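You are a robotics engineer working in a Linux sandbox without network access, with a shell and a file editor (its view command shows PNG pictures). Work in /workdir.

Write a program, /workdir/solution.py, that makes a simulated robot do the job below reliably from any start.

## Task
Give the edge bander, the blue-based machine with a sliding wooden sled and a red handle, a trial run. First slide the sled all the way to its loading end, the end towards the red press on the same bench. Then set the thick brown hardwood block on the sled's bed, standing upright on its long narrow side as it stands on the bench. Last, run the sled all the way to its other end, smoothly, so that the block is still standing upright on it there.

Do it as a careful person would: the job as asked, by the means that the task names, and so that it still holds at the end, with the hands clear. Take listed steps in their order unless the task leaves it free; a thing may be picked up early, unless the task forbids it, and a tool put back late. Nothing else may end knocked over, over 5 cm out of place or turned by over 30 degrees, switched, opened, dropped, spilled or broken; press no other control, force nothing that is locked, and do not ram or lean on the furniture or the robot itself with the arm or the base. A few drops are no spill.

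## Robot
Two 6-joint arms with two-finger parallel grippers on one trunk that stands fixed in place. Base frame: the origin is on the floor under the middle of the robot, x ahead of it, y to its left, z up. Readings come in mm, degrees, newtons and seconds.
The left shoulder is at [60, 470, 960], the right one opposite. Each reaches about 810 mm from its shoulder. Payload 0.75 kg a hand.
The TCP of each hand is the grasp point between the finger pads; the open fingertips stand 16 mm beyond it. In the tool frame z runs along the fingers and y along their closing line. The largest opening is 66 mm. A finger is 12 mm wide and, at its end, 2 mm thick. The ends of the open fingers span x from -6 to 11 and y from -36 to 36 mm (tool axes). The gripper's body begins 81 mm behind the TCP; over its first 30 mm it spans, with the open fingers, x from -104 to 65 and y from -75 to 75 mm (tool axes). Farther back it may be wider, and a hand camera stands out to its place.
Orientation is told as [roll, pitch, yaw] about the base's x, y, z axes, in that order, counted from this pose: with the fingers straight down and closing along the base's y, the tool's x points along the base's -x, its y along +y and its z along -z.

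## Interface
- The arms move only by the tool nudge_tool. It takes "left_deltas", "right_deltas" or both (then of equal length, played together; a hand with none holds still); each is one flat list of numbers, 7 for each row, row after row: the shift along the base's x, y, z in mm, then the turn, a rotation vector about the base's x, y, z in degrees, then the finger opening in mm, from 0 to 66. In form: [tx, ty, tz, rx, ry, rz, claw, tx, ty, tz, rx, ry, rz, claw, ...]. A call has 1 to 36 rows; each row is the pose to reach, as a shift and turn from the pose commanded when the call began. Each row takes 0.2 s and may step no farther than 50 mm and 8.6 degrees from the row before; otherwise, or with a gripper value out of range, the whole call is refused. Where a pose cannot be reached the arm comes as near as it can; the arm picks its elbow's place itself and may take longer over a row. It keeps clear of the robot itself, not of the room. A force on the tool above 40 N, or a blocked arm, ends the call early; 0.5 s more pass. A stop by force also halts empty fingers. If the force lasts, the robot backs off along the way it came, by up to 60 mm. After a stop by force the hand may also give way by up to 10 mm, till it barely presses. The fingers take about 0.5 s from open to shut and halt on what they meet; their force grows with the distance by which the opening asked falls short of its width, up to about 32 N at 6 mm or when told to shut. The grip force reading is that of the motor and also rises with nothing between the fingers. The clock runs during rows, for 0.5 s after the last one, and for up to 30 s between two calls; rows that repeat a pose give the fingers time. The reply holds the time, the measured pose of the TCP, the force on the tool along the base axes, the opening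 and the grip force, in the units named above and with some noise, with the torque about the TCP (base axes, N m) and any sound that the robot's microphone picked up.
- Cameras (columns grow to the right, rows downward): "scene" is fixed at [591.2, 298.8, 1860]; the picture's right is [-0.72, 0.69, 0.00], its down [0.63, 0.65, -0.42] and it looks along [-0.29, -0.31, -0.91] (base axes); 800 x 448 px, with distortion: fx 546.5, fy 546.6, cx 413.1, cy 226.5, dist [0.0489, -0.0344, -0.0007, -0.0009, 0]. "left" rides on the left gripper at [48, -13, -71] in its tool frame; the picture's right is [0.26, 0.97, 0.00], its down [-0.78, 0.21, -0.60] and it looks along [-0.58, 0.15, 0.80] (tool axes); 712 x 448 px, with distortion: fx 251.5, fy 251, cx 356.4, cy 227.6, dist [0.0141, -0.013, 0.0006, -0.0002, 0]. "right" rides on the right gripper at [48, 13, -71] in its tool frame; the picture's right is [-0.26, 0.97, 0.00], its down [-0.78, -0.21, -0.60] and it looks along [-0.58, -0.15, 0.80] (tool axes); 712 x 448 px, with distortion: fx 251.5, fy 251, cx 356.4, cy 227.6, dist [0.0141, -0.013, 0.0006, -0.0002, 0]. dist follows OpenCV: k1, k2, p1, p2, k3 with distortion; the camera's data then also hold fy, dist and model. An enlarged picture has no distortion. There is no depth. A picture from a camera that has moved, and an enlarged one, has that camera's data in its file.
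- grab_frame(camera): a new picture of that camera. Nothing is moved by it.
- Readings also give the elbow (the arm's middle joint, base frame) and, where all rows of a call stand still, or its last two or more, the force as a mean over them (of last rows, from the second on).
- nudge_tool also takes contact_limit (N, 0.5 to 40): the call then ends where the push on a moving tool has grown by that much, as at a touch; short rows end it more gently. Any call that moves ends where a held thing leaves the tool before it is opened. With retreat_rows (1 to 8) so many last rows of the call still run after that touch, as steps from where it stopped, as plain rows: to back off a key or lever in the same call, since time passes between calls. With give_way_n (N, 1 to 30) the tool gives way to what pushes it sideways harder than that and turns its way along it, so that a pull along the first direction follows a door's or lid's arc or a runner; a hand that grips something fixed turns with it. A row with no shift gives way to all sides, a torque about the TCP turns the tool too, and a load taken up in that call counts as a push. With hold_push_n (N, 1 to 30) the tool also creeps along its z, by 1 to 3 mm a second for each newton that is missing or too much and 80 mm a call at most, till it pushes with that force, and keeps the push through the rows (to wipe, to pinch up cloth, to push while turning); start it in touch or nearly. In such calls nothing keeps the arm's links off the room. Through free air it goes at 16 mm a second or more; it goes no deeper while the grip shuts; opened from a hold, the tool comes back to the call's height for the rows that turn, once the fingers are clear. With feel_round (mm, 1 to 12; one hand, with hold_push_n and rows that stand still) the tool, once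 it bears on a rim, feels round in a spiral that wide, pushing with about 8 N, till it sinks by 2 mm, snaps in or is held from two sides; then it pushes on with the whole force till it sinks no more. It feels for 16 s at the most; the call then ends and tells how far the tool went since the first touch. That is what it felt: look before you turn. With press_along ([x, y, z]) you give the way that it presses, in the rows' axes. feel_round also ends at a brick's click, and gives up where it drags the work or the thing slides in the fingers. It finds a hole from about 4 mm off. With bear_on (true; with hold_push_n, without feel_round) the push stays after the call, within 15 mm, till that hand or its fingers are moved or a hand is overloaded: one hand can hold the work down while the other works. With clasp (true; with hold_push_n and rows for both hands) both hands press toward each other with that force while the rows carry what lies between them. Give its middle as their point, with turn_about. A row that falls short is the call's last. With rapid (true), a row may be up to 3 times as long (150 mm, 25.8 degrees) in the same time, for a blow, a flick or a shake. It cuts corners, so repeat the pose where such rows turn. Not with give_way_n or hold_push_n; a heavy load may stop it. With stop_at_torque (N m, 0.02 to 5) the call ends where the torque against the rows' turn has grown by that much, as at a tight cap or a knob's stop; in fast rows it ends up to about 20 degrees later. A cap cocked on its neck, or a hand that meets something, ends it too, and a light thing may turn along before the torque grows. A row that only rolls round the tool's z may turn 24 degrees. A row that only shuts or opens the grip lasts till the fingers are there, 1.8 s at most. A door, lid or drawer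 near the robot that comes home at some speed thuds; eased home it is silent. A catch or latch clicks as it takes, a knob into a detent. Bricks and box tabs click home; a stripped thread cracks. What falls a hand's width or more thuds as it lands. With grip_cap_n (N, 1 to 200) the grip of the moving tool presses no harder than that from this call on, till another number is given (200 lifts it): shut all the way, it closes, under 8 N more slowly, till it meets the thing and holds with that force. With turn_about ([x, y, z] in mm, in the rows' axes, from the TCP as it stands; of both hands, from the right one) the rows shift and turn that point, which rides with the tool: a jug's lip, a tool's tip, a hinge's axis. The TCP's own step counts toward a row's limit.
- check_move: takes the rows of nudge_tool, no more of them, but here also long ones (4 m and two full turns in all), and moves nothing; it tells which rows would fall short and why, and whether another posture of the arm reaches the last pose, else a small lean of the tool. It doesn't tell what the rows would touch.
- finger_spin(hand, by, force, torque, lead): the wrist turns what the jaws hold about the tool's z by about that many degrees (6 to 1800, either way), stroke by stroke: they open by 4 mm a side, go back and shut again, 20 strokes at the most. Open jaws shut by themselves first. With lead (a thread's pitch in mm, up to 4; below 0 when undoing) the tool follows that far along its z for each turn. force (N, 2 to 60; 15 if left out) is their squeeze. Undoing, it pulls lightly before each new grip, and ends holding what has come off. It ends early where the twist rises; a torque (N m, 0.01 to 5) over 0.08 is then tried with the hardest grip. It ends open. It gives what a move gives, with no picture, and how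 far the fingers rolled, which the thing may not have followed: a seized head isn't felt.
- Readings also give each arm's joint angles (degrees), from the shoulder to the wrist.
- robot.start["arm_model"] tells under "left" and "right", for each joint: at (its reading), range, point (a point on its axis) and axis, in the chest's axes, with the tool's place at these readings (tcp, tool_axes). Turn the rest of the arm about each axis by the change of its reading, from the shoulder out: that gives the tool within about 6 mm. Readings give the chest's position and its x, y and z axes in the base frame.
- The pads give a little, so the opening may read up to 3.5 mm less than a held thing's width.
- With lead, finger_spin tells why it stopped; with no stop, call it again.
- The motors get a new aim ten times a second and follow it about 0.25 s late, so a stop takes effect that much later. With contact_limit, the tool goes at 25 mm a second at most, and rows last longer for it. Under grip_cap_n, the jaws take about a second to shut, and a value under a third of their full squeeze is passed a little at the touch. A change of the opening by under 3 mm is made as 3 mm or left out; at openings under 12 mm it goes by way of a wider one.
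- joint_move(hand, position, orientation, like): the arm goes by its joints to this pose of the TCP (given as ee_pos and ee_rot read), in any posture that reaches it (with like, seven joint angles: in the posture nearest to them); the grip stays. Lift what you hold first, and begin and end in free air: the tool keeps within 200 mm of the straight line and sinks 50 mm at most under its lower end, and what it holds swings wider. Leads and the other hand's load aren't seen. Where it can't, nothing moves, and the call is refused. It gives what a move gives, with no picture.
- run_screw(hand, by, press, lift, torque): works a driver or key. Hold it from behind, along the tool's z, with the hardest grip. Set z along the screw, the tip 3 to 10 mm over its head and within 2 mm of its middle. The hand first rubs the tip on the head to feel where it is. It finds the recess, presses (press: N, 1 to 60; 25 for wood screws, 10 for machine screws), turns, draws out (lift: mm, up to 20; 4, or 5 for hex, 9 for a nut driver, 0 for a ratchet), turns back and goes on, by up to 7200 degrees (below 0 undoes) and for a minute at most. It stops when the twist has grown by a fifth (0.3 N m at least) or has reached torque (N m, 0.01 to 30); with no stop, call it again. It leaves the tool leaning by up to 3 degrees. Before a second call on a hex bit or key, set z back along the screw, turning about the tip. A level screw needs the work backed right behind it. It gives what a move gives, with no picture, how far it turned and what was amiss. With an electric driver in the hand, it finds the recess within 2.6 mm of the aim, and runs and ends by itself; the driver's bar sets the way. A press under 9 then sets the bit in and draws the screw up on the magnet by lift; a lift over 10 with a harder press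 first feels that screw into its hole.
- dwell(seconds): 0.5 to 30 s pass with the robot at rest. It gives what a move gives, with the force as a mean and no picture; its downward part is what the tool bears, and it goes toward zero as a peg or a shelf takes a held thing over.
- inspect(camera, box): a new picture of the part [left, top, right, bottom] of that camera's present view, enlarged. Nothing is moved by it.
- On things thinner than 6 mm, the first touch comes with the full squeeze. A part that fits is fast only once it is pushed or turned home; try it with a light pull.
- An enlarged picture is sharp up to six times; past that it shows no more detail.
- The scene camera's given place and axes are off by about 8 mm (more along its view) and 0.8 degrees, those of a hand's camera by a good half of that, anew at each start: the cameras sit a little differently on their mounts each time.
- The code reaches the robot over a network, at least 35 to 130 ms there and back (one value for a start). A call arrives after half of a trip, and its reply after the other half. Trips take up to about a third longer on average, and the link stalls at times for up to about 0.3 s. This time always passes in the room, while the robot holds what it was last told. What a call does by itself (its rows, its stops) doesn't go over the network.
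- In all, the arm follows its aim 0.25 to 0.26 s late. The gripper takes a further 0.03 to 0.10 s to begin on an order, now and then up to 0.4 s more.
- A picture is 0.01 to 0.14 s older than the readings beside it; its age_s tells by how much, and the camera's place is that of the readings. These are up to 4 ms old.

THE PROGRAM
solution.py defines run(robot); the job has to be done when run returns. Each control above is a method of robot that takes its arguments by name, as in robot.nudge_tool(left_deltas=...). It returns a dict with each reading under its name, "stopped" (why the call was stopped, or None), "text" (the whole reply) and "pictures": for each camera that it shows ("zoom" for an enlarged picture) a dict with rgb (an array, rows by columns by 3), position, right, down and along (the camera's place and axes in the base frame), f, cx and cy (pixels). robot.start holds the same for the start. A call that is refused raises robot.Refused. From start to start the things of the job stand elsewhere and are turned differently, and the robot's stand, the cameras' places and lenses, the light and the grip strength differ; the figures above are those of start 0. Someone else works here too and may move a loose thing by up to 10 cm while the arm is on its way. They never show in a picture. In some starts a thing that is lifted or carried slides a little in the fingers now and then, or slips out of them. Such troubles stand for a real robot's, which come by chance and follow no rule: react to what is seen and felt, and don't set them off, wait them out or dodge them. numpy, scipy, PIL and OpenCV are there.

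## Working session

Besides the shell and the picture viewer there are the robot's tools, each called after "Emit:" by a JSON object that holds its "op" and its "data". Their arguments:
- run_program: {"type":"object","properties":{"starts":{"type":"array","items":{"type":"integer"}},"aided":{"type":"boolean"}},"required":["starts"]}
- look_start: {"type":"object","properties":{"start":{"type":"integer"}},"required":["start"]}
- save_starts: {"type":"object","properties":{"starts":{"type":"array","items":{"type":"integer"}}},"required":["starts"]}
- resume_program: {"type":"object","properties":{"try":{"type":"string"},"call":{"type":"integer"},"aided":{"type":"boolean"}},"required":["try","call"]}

Start 0 reads:
clock: 0.0
left_ee_pos: [270.4, 105.9, 1075.7]
left_ee_rot: [0.6, 0.4, 0.0]
left_contact_force: [-0.1, 0.2, 0.3]
left_wrist_torque: [0.01, -0.04, 0.02]
left_width: 66.1
left_gripper_force: 0.0
left_joint angles: [60.0, 12.9, 0.0, 70.2, 0.1, 97.7, 59.9]
left_elbow: [123.1, 361.9, 1238.9]
right_ee_pos: [316.5, -158.4, 1076.0]
right_ee_rot: [-0.5, 0.4, 0.1]
right_contact_force: [0.7, -0.4, 0.5]
right_wrist_torque: [-0.03, 0.04, -0.02]
right_width: 66.1
right_gripper_force: 0.1
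right_joint angles: [50.5, 9.3, 0.0, 75.1, 0.1, 96.2, 50.3]
right_elbow: [128.0, -386.9, 1245.9]
chest position: [-0.0, 0.2, 959.9]
chest axes: [[1.0, 0.0, 0.0], [0.0, 1.0, 0.0], [0.0, 0.0, 1.0]]
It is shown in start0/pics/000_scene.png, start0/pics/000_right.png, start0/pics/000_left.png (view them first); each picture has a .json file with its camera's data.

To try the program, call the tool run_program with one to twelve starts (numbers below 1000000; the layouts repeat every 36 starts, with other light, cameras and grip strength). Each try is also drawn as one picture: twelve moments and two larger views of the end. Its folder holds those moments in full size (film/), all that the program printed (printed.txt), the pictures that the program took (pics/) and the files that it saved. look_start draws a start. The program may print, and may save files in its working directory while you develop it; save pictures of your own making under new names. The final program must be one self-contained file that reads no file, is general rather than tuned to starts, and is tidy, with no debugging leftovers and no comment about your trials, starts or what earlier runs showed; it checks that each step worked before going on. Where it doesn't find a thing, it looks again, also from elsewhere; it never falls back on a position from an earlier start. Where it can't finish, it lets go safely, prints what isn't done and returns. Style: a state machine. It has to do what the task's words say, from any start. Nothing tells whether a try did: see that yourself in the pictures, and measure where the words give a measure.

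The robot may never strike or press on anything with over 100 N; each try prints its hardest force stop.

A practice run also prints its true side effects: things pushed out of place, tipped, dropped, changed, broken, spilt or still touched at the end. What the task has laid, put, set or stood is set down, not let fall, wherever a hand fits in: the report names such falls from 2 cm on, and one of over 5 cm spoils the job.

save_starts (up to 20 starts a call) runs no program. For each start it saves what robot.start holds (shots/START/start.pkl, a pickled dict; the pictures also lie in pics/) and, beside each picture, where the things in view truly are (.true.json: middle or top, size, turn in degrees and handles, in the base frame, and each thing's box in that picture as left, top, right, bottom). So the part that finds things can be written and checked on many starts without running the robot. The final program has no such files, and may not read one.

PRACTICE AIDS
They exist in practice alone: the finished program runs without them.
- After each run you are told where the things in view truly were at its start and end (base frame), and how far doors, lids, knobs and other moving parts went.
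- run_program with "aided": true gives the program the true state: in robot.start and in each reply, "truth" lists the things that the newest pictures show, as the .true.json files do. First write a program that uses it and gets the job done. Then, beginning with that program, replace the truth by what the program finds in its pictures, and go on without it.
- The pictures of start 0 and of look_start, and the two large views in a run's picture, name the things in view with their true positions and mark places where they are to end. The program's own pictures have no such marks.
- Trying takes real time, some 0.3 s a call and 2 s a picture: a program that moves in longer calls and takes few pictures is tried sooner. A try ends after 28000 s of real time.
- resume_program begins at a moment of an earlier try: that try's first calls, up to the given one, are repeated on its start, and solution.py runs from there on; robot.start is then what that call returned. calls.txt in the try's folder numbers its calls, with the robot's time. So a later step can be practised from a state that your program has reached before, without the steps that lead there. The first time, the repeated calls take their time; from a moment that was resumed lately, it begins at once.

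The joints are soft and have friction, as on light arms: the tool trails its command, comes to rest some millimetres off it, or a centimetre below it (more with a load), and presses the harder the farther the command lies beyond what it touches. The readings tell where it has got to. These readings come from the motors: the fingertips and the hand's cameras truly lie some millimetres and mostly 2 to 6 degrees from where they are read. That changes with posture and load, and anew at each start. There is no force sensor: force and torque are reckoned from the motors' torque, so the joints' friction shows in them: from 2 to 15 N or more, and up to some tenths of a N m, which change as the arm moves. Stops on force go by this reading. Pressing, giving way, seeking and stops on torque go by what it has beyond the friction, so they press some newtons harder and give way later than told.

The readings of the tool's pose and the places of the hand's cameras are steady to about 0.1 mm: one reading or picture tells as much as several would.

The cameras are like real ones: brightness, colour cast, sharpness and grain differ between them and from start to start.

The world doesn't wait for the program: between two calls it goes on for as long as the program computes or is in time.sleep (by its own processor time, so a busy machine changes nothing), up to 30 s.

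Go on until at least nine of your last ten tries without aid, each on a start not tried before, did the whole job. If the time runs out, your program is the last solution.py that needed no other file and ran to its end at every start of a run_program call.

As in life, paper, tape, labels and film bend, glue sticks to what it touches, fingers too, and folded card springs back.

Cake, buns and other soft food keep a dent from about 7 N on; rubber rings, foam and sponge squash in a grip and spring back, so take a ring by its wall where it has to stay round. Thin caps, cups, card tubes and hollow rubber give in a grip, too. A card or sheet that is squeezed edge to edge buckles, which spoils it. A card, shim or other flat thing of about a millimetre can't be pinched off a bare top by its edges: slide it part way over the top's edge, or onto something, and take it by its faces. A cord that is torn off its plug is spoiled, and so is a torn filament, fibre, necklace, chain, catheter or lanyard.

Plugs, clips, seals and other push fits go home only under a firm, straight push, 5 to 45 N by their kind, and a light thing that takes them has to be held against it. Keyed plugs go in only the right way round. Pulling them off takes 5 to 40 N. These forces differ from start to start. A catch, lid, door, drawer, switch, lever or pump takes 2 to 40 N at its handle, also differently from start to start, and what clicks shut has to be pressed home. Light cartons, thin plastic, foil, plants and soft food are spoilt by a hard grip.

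```bash
cd /workdir; ls -laR . | head -50; cat start0/pics/*.json; nproc; free -g; python3 -V
```

```text
.:
total 16
drwxr-xr-x  4 agent agent 4096 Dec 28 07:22 .
drwxr-xr-x 22 root  root  4096 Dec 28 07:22 ..
drwxr-xr-x  2 agent agent 4096 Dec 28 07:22 pics
drwxr-xr-x  3 agent agent 4096 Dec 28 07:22 start0

./pics:
total 8
drwxr-xr-x 2 agent agent 4096 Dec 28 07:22 .
drwxr-xr-x 4 agent agent 4096 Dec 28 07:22 ..

./start0:
total 12
drwxr-xr-x 3 agent agent 4096 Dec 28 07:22 .
drwxr-xr-x 4 agent agent 4096 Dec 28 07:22 ..
drwxr-xr-x 2 agent agent 4096 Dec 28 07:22 pics

./start0/pics:
total 1464
drwxr-xr-x 2 agent agent   4096 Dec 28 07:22 .
drwxr-xr-x 3 agent agent   4096 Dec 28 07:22 ..
-rw-r--r-- 1 agent agent    270 Jan  1  1970 000_left.json
-rw-r--r-- 1 agent agent 451059 Jan  1  1970 000_left.png
-rw-r--r-- 1 agent agent    276 Jan  1  1970 000_right.json
-rw-r--r-- 1 agent agent 470275 Jan  1  1970 000_right.png
-rw-r--r-- 1 agent agent    275 Jan  1  1970 000_scene.json
-rw-r--r-- 1 agent agent 552371 Jan  1  1970 000_scene.png
{"position": [222.2, 92.4, 1144.7], "right": [-0.2547, 0.967, 0.0113], "down": [0.78, 0.1986, 0.5934], "along": [0.5716, 0.1601, -0.8048], "f": 251.5, "cx": 356.4, "cy": 227.6, "fy": 251.0, "dist": [0.0141, -0.013, 0.0006, -0.0002, 0], "model": "radial", "age_s": 0.018}{"position": [268.7, -144.7, 1146.0], "right": [0.2545, 0.9671, -0.0103], "down": [0.7805, -0.1991, 0.5926], "along": [0.571, -0.1589, -0.8055], "f": 251.5, "cx": 356.4, "cy": 227.6, "fy": 251.0, "dist": [0.0141, -0.013, 0.0006, -0.0002, 0], "model": "radial", "age_s": 0.027}{"position": [591.2, 298.8, 1860.0], "right": [-0.7216, 0.6923, 0.0], "down": [0.6274, 0.6539, -0.423], "along": [-0.2928, -0.3052, -0.9062], "f": 546.5, "cx": 413.1, "cy": 226.5, "fy": 546.6, "dist":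 [0.0489, -0.0344, -0.0007, -0.0009, 0], "model": "radial", "age_s": 0.026}2
               total        used        free      shared  buff/cache   available
Mem:               3           0           3           0           0           3
Swap:              0           0           0
Python 3.13.15
```

View /workdir/start0/pics/000_scene.png

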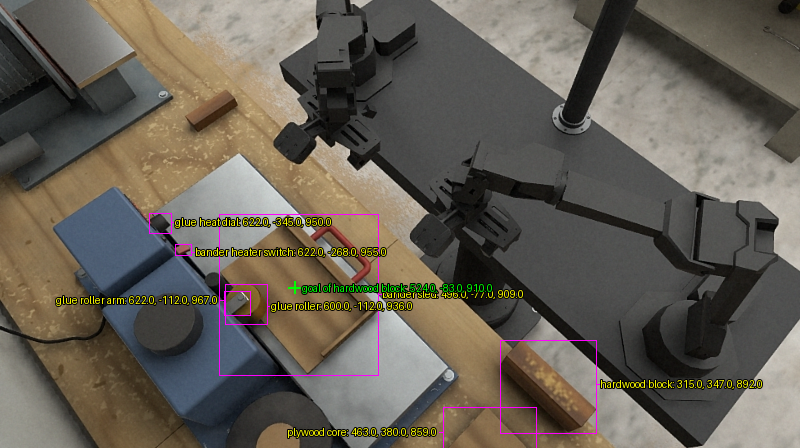

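View /workdir/start0/pics/000_right.png

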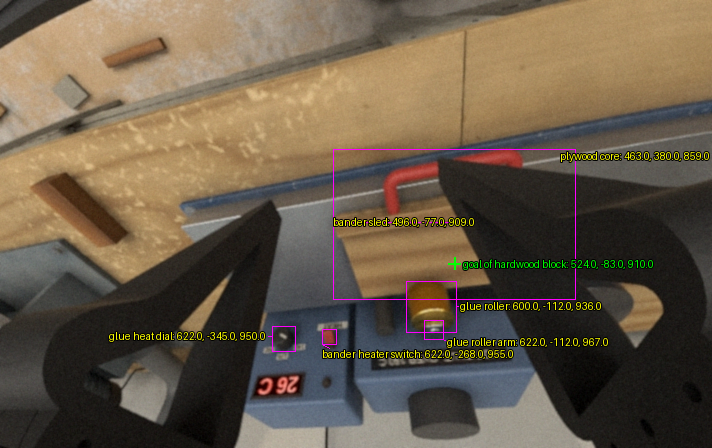

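View /workdir/start0/pics/000_left.png

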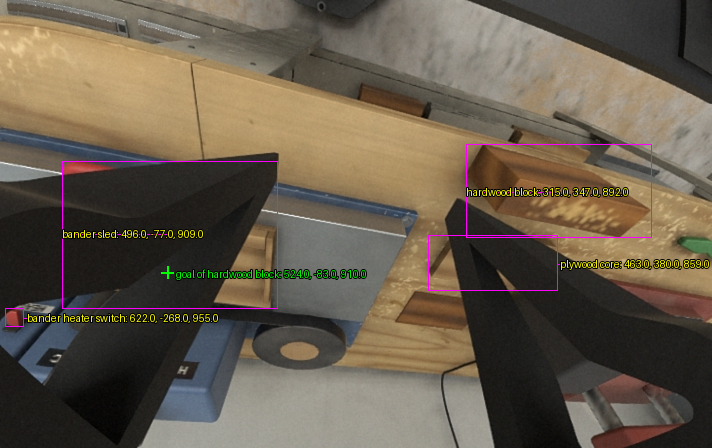

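Emit:
{"op": "save_starts", "data": {"starts": [0,1,2,3,4,5,6,7,8,9,10,11,12,13,14,15,16,17,18,19]}}

```text
shots/0: start.pkl, pics/000_scene.true.json, pics/000_right.true.json, pics/000_left.true.json
shots/1: start.pkl, pics/000_scene.true.json, pics/000_right.true.json, pics/000_left.true.json
shots/2: start.pkl, pics/000_scene.true.json, pics/000_right.true.json, pics/000_left.true.json
shots/3: start.pkl, pics/000_scene.true.json, pics/000_right.true.json, pics/000_left.true.json
shots/4: start.pkl, pics/000_scene.true.json, pics/000_right.true.json, pics/000_left.true.json
shots/5: start.pkl, pics/000_scene.true.json, pics/000_right.true.json, pics/000_left.true.json
shots/6: start.pkl, pics/000_scene.true.json, pics/000_right.true.json, pics/000_left.true.json
shots/7: start.pkl, pics/000_scene.true.json, pics/000_right.true.json, pics/000_left.true.json
shots/8: start.pkl, pics/000_scene.true.json, pics/000_right.true.json, pics/000_left.true.json
shots/9: start.pkl, pics/000_scene.true.json, pics/000_right.true.json, pics/000_left.true.json
shots/10: start.pkl, pics/000_scene.true.json, pics/000_right.true.json, pics/000_left.true.json
shots/11: start.pkl, pics/000_scene.true.json, pics/000_right.true.json, pics/000_left.true.json
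shots/12: start.pkl, pics/000_scene.true.json, pics/000_right.true.json, pics/000_left.true.json
shots/13: start.pkl, pics/000_scene.true.json, pics/000_right.true.json, pics/000_left.true.json
shots/14: start.pkl, pics/000_scene.true.json, pics/000_right.true.json, pics/000_left.true.json
shots/15: start.pkl, pics/000_scene.true.json, pics/000_right.true.json, pics/000_left.true.json
shots/16: start.pkl, pics/000_scene.true.json, pics/000_right.true.json, pics/000_left.true.json
shots/17: start.pkl, pics/000_scene.true.json, pics/000_right.true.json, pics/000_left.true.json
shots/18: start.pkl, pics/000_scene.true.json, pics/000_right.true.json, pics/000_left.true.json
shots/19: start.pkl, pics/000_scene.true.json, pics/000_right.true.json, pics/000_left.true.json
```

Emit:
{"op": "look_start", "data": {"start": 1}}

```text
clock: 0.0
left_ee_pos: [272.7, 98.6, 1120.1]
left_ee_rot: [0.6, 0.4, 0.0]
left_contact_force: [-1.1, 0.1, -0.8]
left_wrist_torque: [0.0, -0.04, 0.01]
left_width: 66.0
left_gripper_force: 0.0
left_joint angles: [60.2, 17.0, 0.0, 55.5, 0.1, 108.2, 60.1]
left_elbow: [132.0, 344.9, 1230.0]
right_ee_pos: [243.8, -665.6, 1114.7]
right_ee_rot: [1.2, 1.0, -0.1]
right_contact_force: [-0.1, -0.4, 0.7]
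right_wrist_torque: [0.04, 0.05, 0.01]
right_width: 66.0
right_gripper_force: 0.1
right_joint angles: [-46.8, -15.4, 0.0, 95.9, 0.0, 101.1, -46.8]
right_elbow: [45.0, -453.9, 1265.0]
chest position: [-0.1, 0.1, 960.1]
chest axes: [[1.0, 0.0004, 0.0], [-0.0004, 1.0, 0.0], [0.0, 0.0, 1.0]]
pictures: runs/002_start1/pics/000_scene.png, runs/002_start1/pics/000_right.png, runs/002_start1/pics/000_left.png
```

```bash
cd /workdir; ls -R shots/0; cat shots/0/pics/000_scene.true.json; echo; python3 -c "
import pickle,pprint
d=pickle.load(open('shots/0/start.pkl','rb'))
for k,v in d.items():
    if k=='pictures':
        for c,p in v.items(): print(c,{a:(b if a!='rgb' else b.shape) for a,b in p.items()})
    else: print(k); pprint.pprint(v,width=200)
"
```

```text
shots/0:
pics
start.pkl

shots/0/pics:
000_left.json
000_left.png
000_left.true.json
000_right.json
000_right.png
000_right.true.json
000_scene.json
000_scene.png
000_scene.true.json
{"time_s": 0.0, "things": [{"name": "bander sled", "centre": [496.0, -77.0, 909.0], "handles": [[392.0, -80.0, 916.0]], "moves": "slides", "axis": [0.0, -1.0, 0.0], "now": 120.0, "shut_open": [0.0, 280.0], "box": [219, 214, 378, 375]}, {"name": "hardwood block", "centre": [315.0, 347.0, 892.0], "size": [160.0, 40.0, 85.0], "yaw": 91.0, "tilt": 0, "foot_top_z": [850.0, 935.0], "box": [500, 340, 596, 433]}, {"name": "bander sled bed", "top": [524.0, -83.0, 910.0], "size": [244.0, 138.0], "yaw": -90.0}, {"name": "glue roller", "centre": [600.0, -112.0, 936.0], "moves": "turns", "axis": [0.0, 0.0, 1.0], "pivot": [600.0, -112.0, 936.0], "now": -0.0, "shut_open": [0.0, 360.0], "box": [225, 284, 267, 324]}, {"name": "glue roller arm", "centre": [622.0, -112.0, 967.0], "moves": "slides", "axis": [1.0, 0.0, 0.0], "now": -0.0, "shut_open": [0.0, 30.0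], "box": [224, 291, 250, 315]}, {"name": "bander heater switch", "centre": [622.0, -268.0, 955.0], "handles": [[616.0, -268.0, 953.0]], "moves": "turns", "axis": [0.0, 1.0, 0.0], "pivot": [634.0, -268.0, 960.0], "now": -24.0, "shut_open": [-24.0, 24.0], "box": [175, 244, 191, 255]}, {"name": "glue heat dial", "centre": [622.0, -345.0, 950.0], "handles": [[619.0, -345.0, 950.0]], "moves": "turns", "axis": [1.0, 0.0, 0.0], "pivot": [634.0, -345.0, 950.0], "now": -0.0, "shut_open": [0.0, 120.0], "box": [149, 213, 171, 233]}, {"name": "plywood core", "centre": [463.0, 380.0, 859.0], "size": [160.0, 110.0, 18.0], "yaw": -90.0, "tilt": 0, "foot_top_z": [850.0, 868.0], "box": [443, 407, 536, 457]}]}
stopped
None
text
('clock: 0.0\n'
 'left_ee_pos: [270.4, 105.9, 1075.7]\n'
 'left_ee_rot: [0.6, 0.4, 0.0]\n'
 'left_contact_force: [-0.1, 0.2, 0.3]\n'
 'left_wrist_torque: [0.01, -0.04, 0.02]\n'
 'left_width: 66.1\n'
 'left_gripper_force: 0.0\n'
 'left_joint angles: [60.0, 12.9, 0.0, 70.2, 0.1, 97.7, 59.9]\n'
 'left_elbow: [123.1, 361.9, 1238.9]\n'
 'right_ee_pos: [316.5, -158.4, 1076.0]\n'
 'right_ee_rot: [-0.5, 0.4, 0.1]\n'
 'right_contact_force: [0.7, -0.4, 0.5]\n'
 'right_wrist_torque: [-0.03, 0.04, -0.02]\n'
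 'right_width: 66.1\n'
 'right_gripper_force: 0.1\n'
 'right_joint angles: [50.5, 9.3, 0.0, 75.1, 0.1, 96.2, 50.3]\n'
 'right_elbow: [128.0, -386.9, 1245.9]\n'
 'chest position: [-0.0, 0.2, 959.9]\n'
 'chest axes: [[1.0, 0.0, 0.0], [0.0, 1.0, 0.0], [0.0, 0.0, 1.0]]')
clock
0.0
left_ee_pos
[270.4, 105.9, 1075.7]
left_ee_rot
[0.6, 0.4, 0.0]
left_contact_force
[-0.1, 0.2, 0.3]
left_wrist_torque
[0.01, -0.04, 0.02]
left_width
66.1
left_gripper_force
0.0
left_joint angles
[60.0, 12.9, 0.0, 70.2, 0.1, 97.7, 59.9]
left_elbow
[123.1, 361.9, 1238.9]
right_ee_pos
[316.5, -158.4, 1076.0]
right_ee_rot
[-0.5, 0.4, 0.1]
right_contact_force
[0.7, -0.4, 0.5]
right_wrist_torque
[-0.03, 0.04, -0.02]
right_width
66.1
right_gripper_force
0.1
right_joint angles
[50.5, 9.3, 0.0, 75.1, 0.1, 96.2, 50.3]
right_elbow
[128.0, -386.9, 1245.9]
chest position
[-0.0, 0.2, 959.9]
chest axes
[[1.0, 0.0, 0.0], [0.0, 1.0, 0.0], [0.0, 0.0, 1.0]]
scene {'position': array([ 591.2,  298.8, 1860. ]), 'right': array([-0.7216,  0.6923,  0.    ]), 'down': array([ 0.6274,  0.6539, -0.423 ]), 'along': array([-0.2928, -0.3052, -0.9062]), 'f': 546.5, 'cx': 413.1, 'cy': 226.5, 'fy': 546.6, 'dist': array([ 0.0489, -0.0344, -0.0007, -0.0009,  0.    ]), 'model': 'radial', 'age_s': 0.026, 'rgb': (448, 800, 3)}
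right {'position': array([ 268.7, -144.7, 1146. ]), 'right': array([ 0.2545,  0.9671, -0.0103]), 'down': array([ 0.7805, -0.1991,  0.5926]), 'along': array([ 0.571 , -0.1589, -0.8055]), 'f': 251.5, 'cx': 356.4, 'cy': 227.6, 'fy': 251.0, 'dist': array([ 0.0141, -0.013 ,  0.0006, -0.0002,  0.    ]), 'model': 'radial', 'age_s': 0.027, 'rgb': (448, 712, 3)}
left {'position': array([ 222.2,   92.4, 1144.7]), 'right': array([-0.2547,  0.967 ,  0.0113]), 'down': array([0.78  , 0.1986, 0.5934]), 'along': array([ 0.5716,  0.1601, -0.8048]), 'f': 251.5, 'cx': 356.4, 'cy': 227.6, 'fy': 251.0, 'dist': array([ 0.0141, -0.013 ,  0.0006, -0.0002,  0.    ]), 'model': 'radial', 'age_s': 0.018, 'rgb': (448, 712, 3)}
arm_model
{'left': {'at': [59.97, 12.92, 0.0, 70.16, 0.05, 97.65, 59.92],
          'axis': [[0.0, 0.0, -1.0], [0.8658, 0.5005, 0.0], [0.0, 0.0, 0.0], [0.8658, 0.5005, 0.0], [-0.4968, 0.8595, -0.1204], [0.8658, 0.5004, -0.0009], [0.0073, -0.0106, 0.9999]],
          'point': [[60.0, 470.0, -48.0], [60.0, 470.0, 0.0], [60.0, 470.0, 0.0], [122.6, 361.7, 279.1], [222.0, 189.8, 303.2], [271.7, 103.8, 315.2], [270.9, 104.9, 210.5]],
          'range': [[-175.0, 175.0], [-104.0, 70.0], [0.0, 0.0], [2.0, 178.0], [-175.0, 175.0], [-105.0, 126.0], [-175.0, 175.0]],
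          'slides': [False, False, False, False, False, False, False],
          'tcp': [270.3, 106.0, 115.5],
          'tool_axes': [[-1.0, 0.0002, 0.0065], [0.0003, 0.9999, 0.0106], [-0.0065, 0.0106, -0.9999]]},
 'right': {'at': [50.5, 9.26, 0.0, 75.14, 0.07, 96.23, 50.34],
           'axis': [[0.0, 0.0, 1.0], [-0.7716, 0.6361, 0.0], [0.0, 0.0, 0.0], [-0.7716, 0.6361, 0.0], [0.6331, 0.7679, 0.0974], [-0.7717, 0.636, 0.0011], [-0.008, -0.0079, -0.9999]],
           'point': [[60.0, -470.0, -48.1], [60.0, -470.0, 0.0], [60.0, -470.0, 0.0], [128.1, -387.4, 286.5], [254.7, -233.8, 306.0], [318.0, -157.0, 315.7], [317.2, -157.8, 211.0]],
           'range': [[-175.0, 175.0], [-104.0, 70.0], [0.0, 0.0], [2.0, 178.0], [-175.0, 175.0], [-105.0, 126.0], [-175.0, 175.0]],
           'slides': [False, False, False, False, False, False, False],
           'tcp': [316.5, -158.6, 116.0],
           'tool_axes': [[-1.0, -0.002, 0.0072], [-0.002, 1.0, -0.0079], [-0.0072, -0.0079, -0.9999]]}}
```

Emit:
{"op": "save_starts", "data": {"starts": [20,21,22,23,24,25,26,27,28,29,30,31,32,33,34,35]}}

```text
shots/20: start.pkl, pics/000_scene.true.json, pics/000_right.true.json, pics/000_left.true.json
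shots/21: start.pkl, pics/000_scene.true.json, pics/000_right.true.json, pics/000_left.true.json
shots/22: start.pkl, pics/000_scene.true.json, pics/000_right.true.json, pics/000_left.true.json
shots/23: start.pkl, pics/000_scene.true.json, pics/000_right.true.json, pics/000_left.true.json
shots/24: start.pkl, pics/000_scene.true.json, pics/000_right.true.json, pics/000_left.true.json
shots/25: start.pkl, pics/000_scene.true.json, pics/000_right.true.json, pics/000_left.true.json
shots/26: start.pkl, pics/000_scene.true.json, pics/000_right.true.json, pics/000_left.true.json
shots/27: start.pkl, pics/000_scene.true.json, pics/000_right.true.json, pics/000_left.true.json
shots/28: start.pkl, pics/000_scene.true.json, pics/000_right.true.json, pics/000_left.true.json
shots/29: start.pkl, pics/000_scene.true.json, pics/000_right.true.json, pics/000_left.true.json
shots/30: start.pkl, pics/000_scene.true.json, pics/000_right.true.json, pics/000_left.true.json
shots/31: start.pkl, pics/000_scene.true.json, pics/000_right.true.json, pics/000_left.true.json
shots/32: start.pkl, pics/000_scene.true.json, pics/000_right.true.json, pics/000_left.true.json
shots/33: start.pkl, pics/000_scene.true.json, pics/000_right.true.json, pics/000_left.true.json
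shots/34: start.pkl, pics/000_scene.true.json, pics/000_right.true.json, pics/000_left.true.json
shots/35: start.pkl, pics/000_scene.true.json, pics/000_right.true.json, pics/000_left.true.json
```

```bash
cd /workdir; mkdir -p dev; cat > dev/table.py <<'E'
import json,pickle,sys
for s in range(36):
    th={}
    for c in ['scene','left','right']:
        for t in json.load(open(f'shots/{s}/pics/000_{c}.true.json'))['things']:
            th.setdefault(t['name'],t)
    d=pickle.load(open(f'shots/{s}/start.pkl','rb'))
    sl=th.get('bander sled',{});b=th.get('hardwood block',{});bed=th.get('bander sled bed',{})
    print(s,'sled',sl.get('centre'),sl.get('handles'),sl.get('axis'),sl.get('now'),sl.get('shut_open'),'bed',bed.get('top'),bed.get('size'),bed.get('yaw'),'\n    blk',b.get('centre'),b.get('size'),b.get('yaw'),b.get('foot_top_z'),'ply',th.get('plywood core',{}).get('centre'),'L',d['left_ee_pos'],'R',d['right_ee_pos'], 'cam',d['pictures']['scene']['position'], [n for n in th if n not in ('bander sled','hardwood block','bander sled bed','glue roller','glue roller arm','bander heater switch','glue heat dial','plywood core')])
E
python3 dev/table.py
python3 - <<'E'
import pickle,numpy as np,cv2
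for k in range(4):
    ims=[]
    for s in range(9*k,9*k+9):
        d=pickle.load(open(f'/workdir/shots/{s}/start.pkl','rb'))
        im=cv2.resize(d['pictures']['scene']['rgb'][:,:,::-1].copy(),(640,358),interpolation=cv2.INTER_AREA)
        cv2.putText(im,str(s),(5,25),0,0.9,(0,255,255),2); ims.append(im)
    cv2.imwrite(f'/workdir/dev/m{k}.png',np.vstack([np.hstack(ims[3*i:3*i+3]) for i in range(3)]))
E
```

```text
0 sled [496.0, -77.0, 909.0] [[392.0, -80.0, 916.0]] [0.0, -1.0, 0.0] 120.0 [0.0, 280.0] bed [524.0, -83.0, 910.0] [244.0, 138.0] -90.0 
    blk [315.0, 347.0, 892.0] [160.0, 40.0, 85.0] 91.0 [850.0, 935.0] ply [463.0, 380.0, 859.0] L [270.4, 105.9, 1075.7] R [316.5, -158.4, 1076.0] cam [ 591.2  298.8 1860. ] []
1 sled [496.0, -126.0, 909.0] [[392.0, -130.0, 916.0]] [0.0, -1.0, 0.0] 120.0 [0.0, 280.0] bed [524.0, -133.0, 910.0] [244.0, 138.0] -90.0 
    blk [320.0, 386.0, 892.0] [160.0, 40.0, 85.0] 96.0 [850.0, 935.0] ply [472.0, 330.0, 859.0] L [272.7, 98.6, 1120.1] R [243.8, -665.6, 1114.7] cam [ 637.3 -305.5 2015.1] ['teak moulding piece']
2 sled [496.0, -177.0, 909.0] [[392.0, -180.0, 916.0]] [0.0, -1.0, 0.0] 120.0 [0.0, 280.0] bed [524.0, -183.0, 910.0] [244.0, 138.0] -90.0 
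    blk [447.0, 218.0, 892.0] [160.0, 40.0, 85.0] -176.0 [850.0, 935.0] ply None L [288.3, 35.7, 1074.2] R [358.5, -300.3, 1077.0] cam [ 545.2  258.8 1812.5] ['teak moulding piece']
3 sled [446.0, -176.0, 909.0] [[342.0, -180.0, 916.0]] [0.0, -1.0, 0.0] 120.0 [0.0, 280.0] bed [474.0, -183.0, 910.0] [244.0, 138.0] -90.0 
    blk [311.0, 168.0, 892.0] [160.0, 40.0, 85.0] -83.0 [850.0, 935.0] ply [433.0, 280.0, 859.0] L [288.1, 33.5, 1073.8] R [380.7, -372.5, 1076.9] cam [ 273.6  152.2 2203.4] ['teak moulding piece']
4 sled [496.0, -177.0, 909.0] [[392.0, -180.0, 916.0]] [0.0, -1.0, 0.0] 120.0 [0.0, 280.0] bed [524.0, -183.0, 910.0] [244.0, 138.0] -90.0 
    blk [349.0, 234.0, 892.0] [160.0, 40.0, 85.0] -80.0 [850.0, 935.0] ply [506.0, 280.0, 859.0] L [286.5, 46.9, 1075.0] R [282.5, -214.4, 1149.5] cam [ 671.2  340.5 2170.9] []
5 sled [496.0, -127.0, 909.0] [[392.0, -130.0, 916.0]] [0.0, -1.0, 0.0] 120.0 [0.0, 280.0] bed [524.0, -133.0, 910.0] [244.0, 138.0] -90.0 
    blk [351.0, 260.0, 892.0] [160.0, 40.0, 85.0] -99.0 [850.0, 935.0] ply None L [282.8, 65.1, 1074.5] R [354.1, -223.4, 1075.6] cam [ 573.7 -192.3 2212.1] ['teak moulding piece']
6 sled [546.0, -127.0, 909.0] [[442.0, -130.0, 916.0]] [0.0, -1.0, 0.0] 120.0 [0.0, 280.0] bed [574.0, -133.0, 910.0] [244.0, 138.0] -90.0 
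    blk [458.0, 280.0, 892.0] [160.0, 40.0, 85.0] 92.0 [850.0, 935.0] ply None L [267.8, 111.6, 1123.8] R [237.3, -672.0, 1116.4] cam [ 683.3 -294.6 1999.6] ['teak moulding piece']
7 sled [496.0, -127.0, 909.0] [[392.0, -130.0, 916.0]] [0.0, -1.0, 0.0] 120.0 [0.0, 280.0] bed [524.0, -133.0, 910.0] [244.0, 138.0] -90.0 
    blk [325.0, 176.0, 892.0] [160.0, 40.0, 85.0] 83.0 [850.0, 935.0] ply [470.0, 330.0, 859.0] L [278.1, 82.3, 1075.2] R [341.4, -242.6, 1099.2] cam [ 264.3  194.2 1859. ] ['teak moulding piece']
8 sled [496.0, -177.0, 909.0] [[392.0, -180.0, 916.0]] [0.0, -1.0, 0.0] 120.0 [0.0, 280.0] bed [524.0, -183.0, 910.0] [244.0, 138.0] -90.0 
    blk [479.0, 227.0, 892.0] [160.0, 40.0, 85.0] 69.0 [850.0, 935.0] ply None L [289.6, 22.5, 1074.4] R [324.5, -264.1, 1076.4] cam [ 482.5  109.5 1885.3] []
9 sled [546.0, -127.0, 909.0] [[442.0, -130.0, 916.0]] [0.0, -1.0, 0.0] 120.0 [0.0, 280.0] bed [574.0, -133.0, 910.0] [244.0, 138.0] -90.0 
    blk [411.0, 216.0, 892.0] [160.0, 40.0, 85.0] 72.0 [850.0, 935.0] ply None L [276.7, 87.3, 1074.6] R [352.2, -225.7, 1076.6] cam [ 282.3  -43.9 1877.1] []
10 sled [496.0, -127.0, 909.0] [[392.0, -130.0, 916.0]] [0.0, -1.0, 0.0] 120.0 [0.0, 280.0] bed [524.0, -133.0, 910.0] [244.0, 138.0] -90.0 
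    blk [372.0, 240.0, 892.0] [160.0, 40.0, 85.0] -96.0 [850.0, 935.0] ply None L [285.9, 50.5, 1074.4] R [314.9, -162.0, 1075.7] cam [ 428.3  -67.9 1884.5] []
11 sled [546.0, -127.0, 909.0] [[442.0, -130.0, 916.0]] [0.0, -1.0, 0.0] 120.0 [0.0, 280.0] bed [574.0, -133.0, 910.0] [244.0, 138.0] -90.0 
    blk [495.0, 227.0, 892.0] [160.0, 40.0, 85.0] 24.0 [850.0, 935.0] ply None L [280.8, 72.1, 1074.8] R [348.2, -232.4, 1075.6] cam [ 721.4   55.7 1811.3] []
12 sled [496.0, -127.0, 909.0] [[392.0, -130.0, 916.0]] [0.0, -1.0, 0.0] 120.0 [0.0, 280.0] bed [524.0, -133.0, 910.0] [244.0, 138.0] -90.0 
    blk [325.0, 351.0, 892.0] [160.0, 40.0, 85.0] 79.0 [850.0, 935.0] ply [494.0, 330.0, 859.0] L [274.0, 96.1, 1074.6] R [303.9, -181.9, 1076.7] cam [ 531.3   46.7 1925.2] []
13 sled [546.0, -127.0, 909.0] [[442.0, -130.0, 916.0]] [0.0, -1.0, 0.0] 120.0 [0.0, 280.0] bed [574.0, -133.0, 910.0] [244.0, 138.0] -90.0 
    blk [413.0, 278.0, 892.0] [160.0, 40.0, 85.0] -110.0 [850.0, 935.0] ply [537.0, 330.0, 859.0] L [278.1, 84.0, 1075.2] R [302.0, -184.7, 1076.0] cam [ 412.2  188.2 1898.4] []
14 sled [546.0, -177.0, 909.0] [[442.0, -180.0, 916.0]] [0.0, -1.0, 0.0] 120.0 [0.0, 280.0] bed [574.0, -183.0, 910.0] [244.0, 138.0] -90.0 
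    blk [405.0, 151.0, 892.0] [160.0, 40.0, 85.0] -130.0 [850.0, 935.0] ply [554.0, 280.0, 859.0] L [280.9, 72.0, 1074.9] R [284.0, -212.8, 1147.7] cam [ 295.1   89.6 1863.2] []
15 sled [446.0, -176.0, 909.0] [[342.0, -180.0, 916.0]] [0.0, -1.0, 0.0] 120.0 [0.0, 280.0] bed [474.0, -183.0, 910.0] [244.0, 138.0] -90.0 
    blk [425.0, 283.0, 892.0] [160.0, 40.0, 85.0] -115.0 [850.0, 935.0] ply None L [288.8, 29.1, 1074.5] R [392.9, -298.3, 1076.6] cam [ 305.3 -136.8 1905.9] ['teak moulding piece']
16 sled [496.0, -77.0, 909.0] [[392.0, -80.0, 916.0]] [0.0, -1.0, 0.0] 120.0 [0.0, 280.0] bed [524.0, -83.0, 910.0] [244.0, 138.0] -90.0 
    blk [353.0, 387.0, 892.0] [160.0, 40.0, 85.0] -104.0 [850.0, 935.0] ply [492.0, 380.0, 859.0] L [261.0, 127.1, 1075.6] R [334.8, -709.8, 1065.6] cam [ 105.1  -37.  2066.8] ['teak moulding piece']
17 sled [496.0, -76.0, 909.0] [[392.0, -80.0, 916.0]] [0.0, -1.0, 0.0] 120.0 [0.0, 280.0] bed [524.0, -83.0, 910.0] [244.0, 138.0] -90.0 
    blk [412.0, 398.0, 892.0] [160.0, 40.0, 85.0] 86.0 [850.0, 935.0] ply None L [307.0, 177.8, 1096.4] R [335.4, -708.8, 1062.1] cam [ 572.3  248.6 2016.2] ['teak moulding piece']
18 sled [496.0, -177.0, 909.0] [[392.0, -180.0, 916.0]] [0.0, -1.0, 0.0] 120.0 [0.0, 280.0] bed [524.0, -183.0, 910.0] [244.0, 138.0] -90.0 
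    blk [436.0, 246.0, 892.0] [160.0, 40.0, 85.0] -96.0 [850.0, 935.0] ply None L [289.4, 24.3, 1074.2] R [301.5, -186.2, 1076.7] cam [ 598.  -240.  1837.8] []
19 sled [546.0, -177.0, 909.0] [[442.0, -180.0, 916.0]] [0.0, -1.0, 0.0] 120.0 [0.0, 280.0] bed [574.0, -183.0, 910.0] [244.0, 138.0] -90.0 
    blk [456.0, 380.0, 892.0] [160.0, 40.0, 85.0] -75.0 [850.0, 935.0] ply [584.0, 280.0, 859.0] L [274.2, 95.9, 1076.0] R [288.3, -754.1, 1065.1] cam [ 685.2 -266.6 2071.6] ['teak moulding piece']
20 sled [446.0, -177.0, 909.0] [[342.0, -180.0, 916.0]] [0.0, -1.0, 0.0] 120.0 [0.0, 280.0] bed [474.0, -183.0, 910.0] [244.0, 138.0] -90.0 
    blk [345.0, 304.0, 892.0] [160.0, 40.0, 85.0] 126.0 [850.0, 935.0] ply [579.0, 280.0, 859.0] L [287.5, 37.6, 1073.7] R [345.1, -297.6, 1128.9] cam [ 493.7  133.8 1904.5] []
21 sled [546.0, -126.0, 909.0] [[442.0, -130.0, 916.0]] [0.0, -1.0, 0.0] 120.0 [0.0, 280.0] bed [574.0, -133.0, 910.0] [244.0, 138.0] -90.0 
    blk [426.0, 357.0, 892.0] [160.0, 40.0, 85.0] -59.0 [850.0, 935.0] ply None L [267.9, 110.5, 1075.7] R [309.3, -736.4, 1064.4] cam [ 754.7 -360.  2017. ] ['teak moulding piece', 'disc sander start button']
22 sled [496.0, -127.0, 909.0] [[392.0, -130.0, 916.0]] [0.0, -1.0, 0.0] 120.0 [0.0, 280.0] bed [524.0, -133.0, 910.0] [244.0, 138.0] -90.0 
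    blk [396.0, 312.0, 892.0] [160.0, 40.0, 85.0] 109.0 [850.0, 935.0] ply None L [273.3, 97.2, 1076.0] R [300.6, -743.9, 1062.5] cam [ 267.1 -207.9 2070.6] ['teak moulding piece']
23 sled [546.0, -127.0, 909.0] [[442.0, -130.0, 916.0]] [0.0, -1.0, 0.0] 120.0 [0.0, 280.0] bed [574.0, -133.0, 910.0] [244.0, 138.0] -90.0 
    blk [526.0, 327.0, 892.0] [160.0, 40.0, 85.0] 170.0 [850.0, 935.0] ply None L [274.5, 94.7, 1110.3] R [304.3, -181.3, 1076.1] cam [ 433.3  150.  1895.6] []
24 sled [496.0, -127.0, 909.0] [[392.0, -130.0, 916.0]] [0.0, -1.0, 0.0] 120.0 [0.0, 280.0] bed [524.0, -133.0, 910.0] [244.0, 138.0] -90.0 
    blk [515.0, 278.0, 892.0] [160.0, 40.0, 85.0] 58.0 [850.0, 935.0] ply None L [270.2, 106.2, 1106.1] R [305.8, -179.4, 1076.3] cam [ 621.3  106.6 1859.1] []
25 sled [496.0, -227.0, 909.0] [[392.0, -230.0, 916.0]] [0.0, -1.0, 0.0] 120.0 [0.0, 280.0] bed [524.0, -233.0, 910.0] [244.0, 138.0] -90.0 
    blk [413.0, 305.0, 892.0] [160.0, 40.0, 85.0] 102.0 [850.0, 935.0] ply None L [284.8, 57.7, 1074.1] R [269.9, -229.6, 1140.9] cam [ 659.4  -64.1 1898.5] ['press heater switch']
26 sled [546.0, -177.0, 909.0] [[442.0, -180.0, 916.0]] [0.0, -1.0, 0.0] 120.0 [0.0, 280.0] bed [574.0, -183.0, 910.0] [244.0, 138.0] -90.0 
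    blk [507.0, 290.0, 892.0] [160.0, 40.0, 85.0] -61.0 [850.0, 935.0] ply None L [287.8, 39.8, 1074.0] R [279.5, -761.2, 1063.6] cam [ 252.5 -378.8 2047.4] ['teak moulding piece']
27 sled [546.0, -177.0, 909.0] [[442.0, -180.0, 916.0]] [0.0, -1.0, 0.0] 120.0 [0.0, 280.0] bed [574.0, -183.0, 910.0] [244.0, 138.0] -90.0 
    blk [484.0, 183.0, 892.0] [160.0, 40.0, 85.0] 177.0 [850.0, 935.0] ply None L [282.5, 65.8, 1074.7] R [384.3, -283.2, 1076.2] cam [ 443.2 -319.3 1821.7] ['teak moulding piece']
28 sled [496.0, -76.0, 909.0] [[392.0, -80.0, 916.0]] [0.0, -1.0, 0.0] 120.0 [0.0, 280.0] bed [524.0, -83.0, 910.0] [244.0, 138.0] -90.0 
    blk [423.0, 299.0, 892.0] [160.0, 40.0, 85.0] 151.0 [850.0, 935.0] ply None L [264.8, 118.5, 1075.7] R [310.7, -170.7, 1096.3] cam [ 245.7   97.8 1868.9] []
29 sled [496.0, -126.0, 909.0] [[392.0, -130.0, 916.0]] [0.0, -1.0, 0.0] 120.0 [0.0, 280.0] bed [524.0, -133.0, 910.0] [244.0, 138.0] -90.0 
    blk [363.0, 397.0, 892.0] [160.0, 40.0, 85.0] 26.0 [850.0, 935.0] ply None L [264.7, 119.4, 1075.1] R [311.9, -734.1, 1064.2] cam [ 429.2  236.9 2030.9] ['teak moulding piece']
30 sled [446.0, -177.0, 909.0] [[342.0, -180.0, 916.0]] [0.0, -1.0, 0.0] 120.0 [0.0, 280.0] bed [474.0, -183.0, 910.0] [244.0, 138.0] -90.0 
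    blk [440.0, 216.0, 892.0] [160.0, 40.0, 85.0] 138.0 [850.0, 935.0] ply [589.0, 280.0, 859.0] L [289.3, 26.1, 1074.6] R [346.6, -234.2, 1076.0] cam [ 585.6  155.  1829.2] []
31 sled [496.0, -77.0, 909.0] [[392.0, -80.0, 916.0]] [0.0, -1.0, 0.0] 120.0 [0.0, 280.0] bed [524.0, -83.0, 910.0] [244.0, 138.0] -90.0 
    blk [446.0, 298.0, 892.0] [160.0, 40.0, 85.0] -14.0 [850.0, 935.0] ply None L [271.0, 103.7, 1074.9] R [311.5, -168.9, 1076.2] cam [ 442.3   77.6 1868.7] []
32 sled [446.0, -176.0, 909.0] [[342.0, -180.0, 916.0]] [0.0, -1.0, 0.0] 120.0 [0.0, 280.0] bed [474.0, -183.0, 910.0] [244.0, 138.0] -90.0 
    blk [351.0, 284.0, 892.0] [160.0, 40.0, 85.0] 34.0 [850.0, 935.0] ply [514.0, 236.0, 859.0] L [283.4, 63.3, 1074.8] R [276.0, -221.6, 1158.3] cam [ 488.6  121.  1891. ] ['press heater switch']
33 sled [496.0, -177.0, 909.0] [[392.0, -180.0, 916.0]] [0.0, -1.0, 0.0] 120.0 [0.0, 280.0] bed [524.0, -183.0, 910.0] [244.0, 138.0] -90.0 
    blk [355.0, 222.0, 892.0] [160.0, 40.0, 85.0] 155.0 [850.0, 935.0] ply None L [284.1, 57.8, 1074.7] R [332.6, -254.0, 1076.6] cam [ 596.3  181.9 2205.1] []
34 sled [496.0, -177.0, 909.0] [[392.0, -180.0, 916.0]] [0.0, -1.0, 0.0] 120.0 [0.0, 280.0] bed [524.0, -183.0, 910.0] [244.0, 138.0] -90.0 
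    blk [405.0, 206.0, 892.0] [160.0, 40.0, 85.0] -148.0 [850.0, 935.0] ply None L [286.9, 44.2, 1074.3] R [394.1, -307.9, 1077.0] cam [ 665.1  -16.1 1829.3] ['teak moulding piece']
35 sled [496.0, -127.0, 909.0] [[392.0, -130.0, 916.0]] [0.0, -1.0, 0.0] 120.0 [0.0, 280.0] bed [524.0, -133.0, 910.0] [244.0, 138.0] -90.0 
    blk [365.0, 327.0, 892.0] [160.0, 40.0, 85.0] 63.0 [850.0, 935.0] ply [492.0, 330.0, 859.0] L [283.6, 62.9, 1074.7] R [354.2, -222.9, 1076.3] cam [ 497.6  261.5 1894.1] []
```

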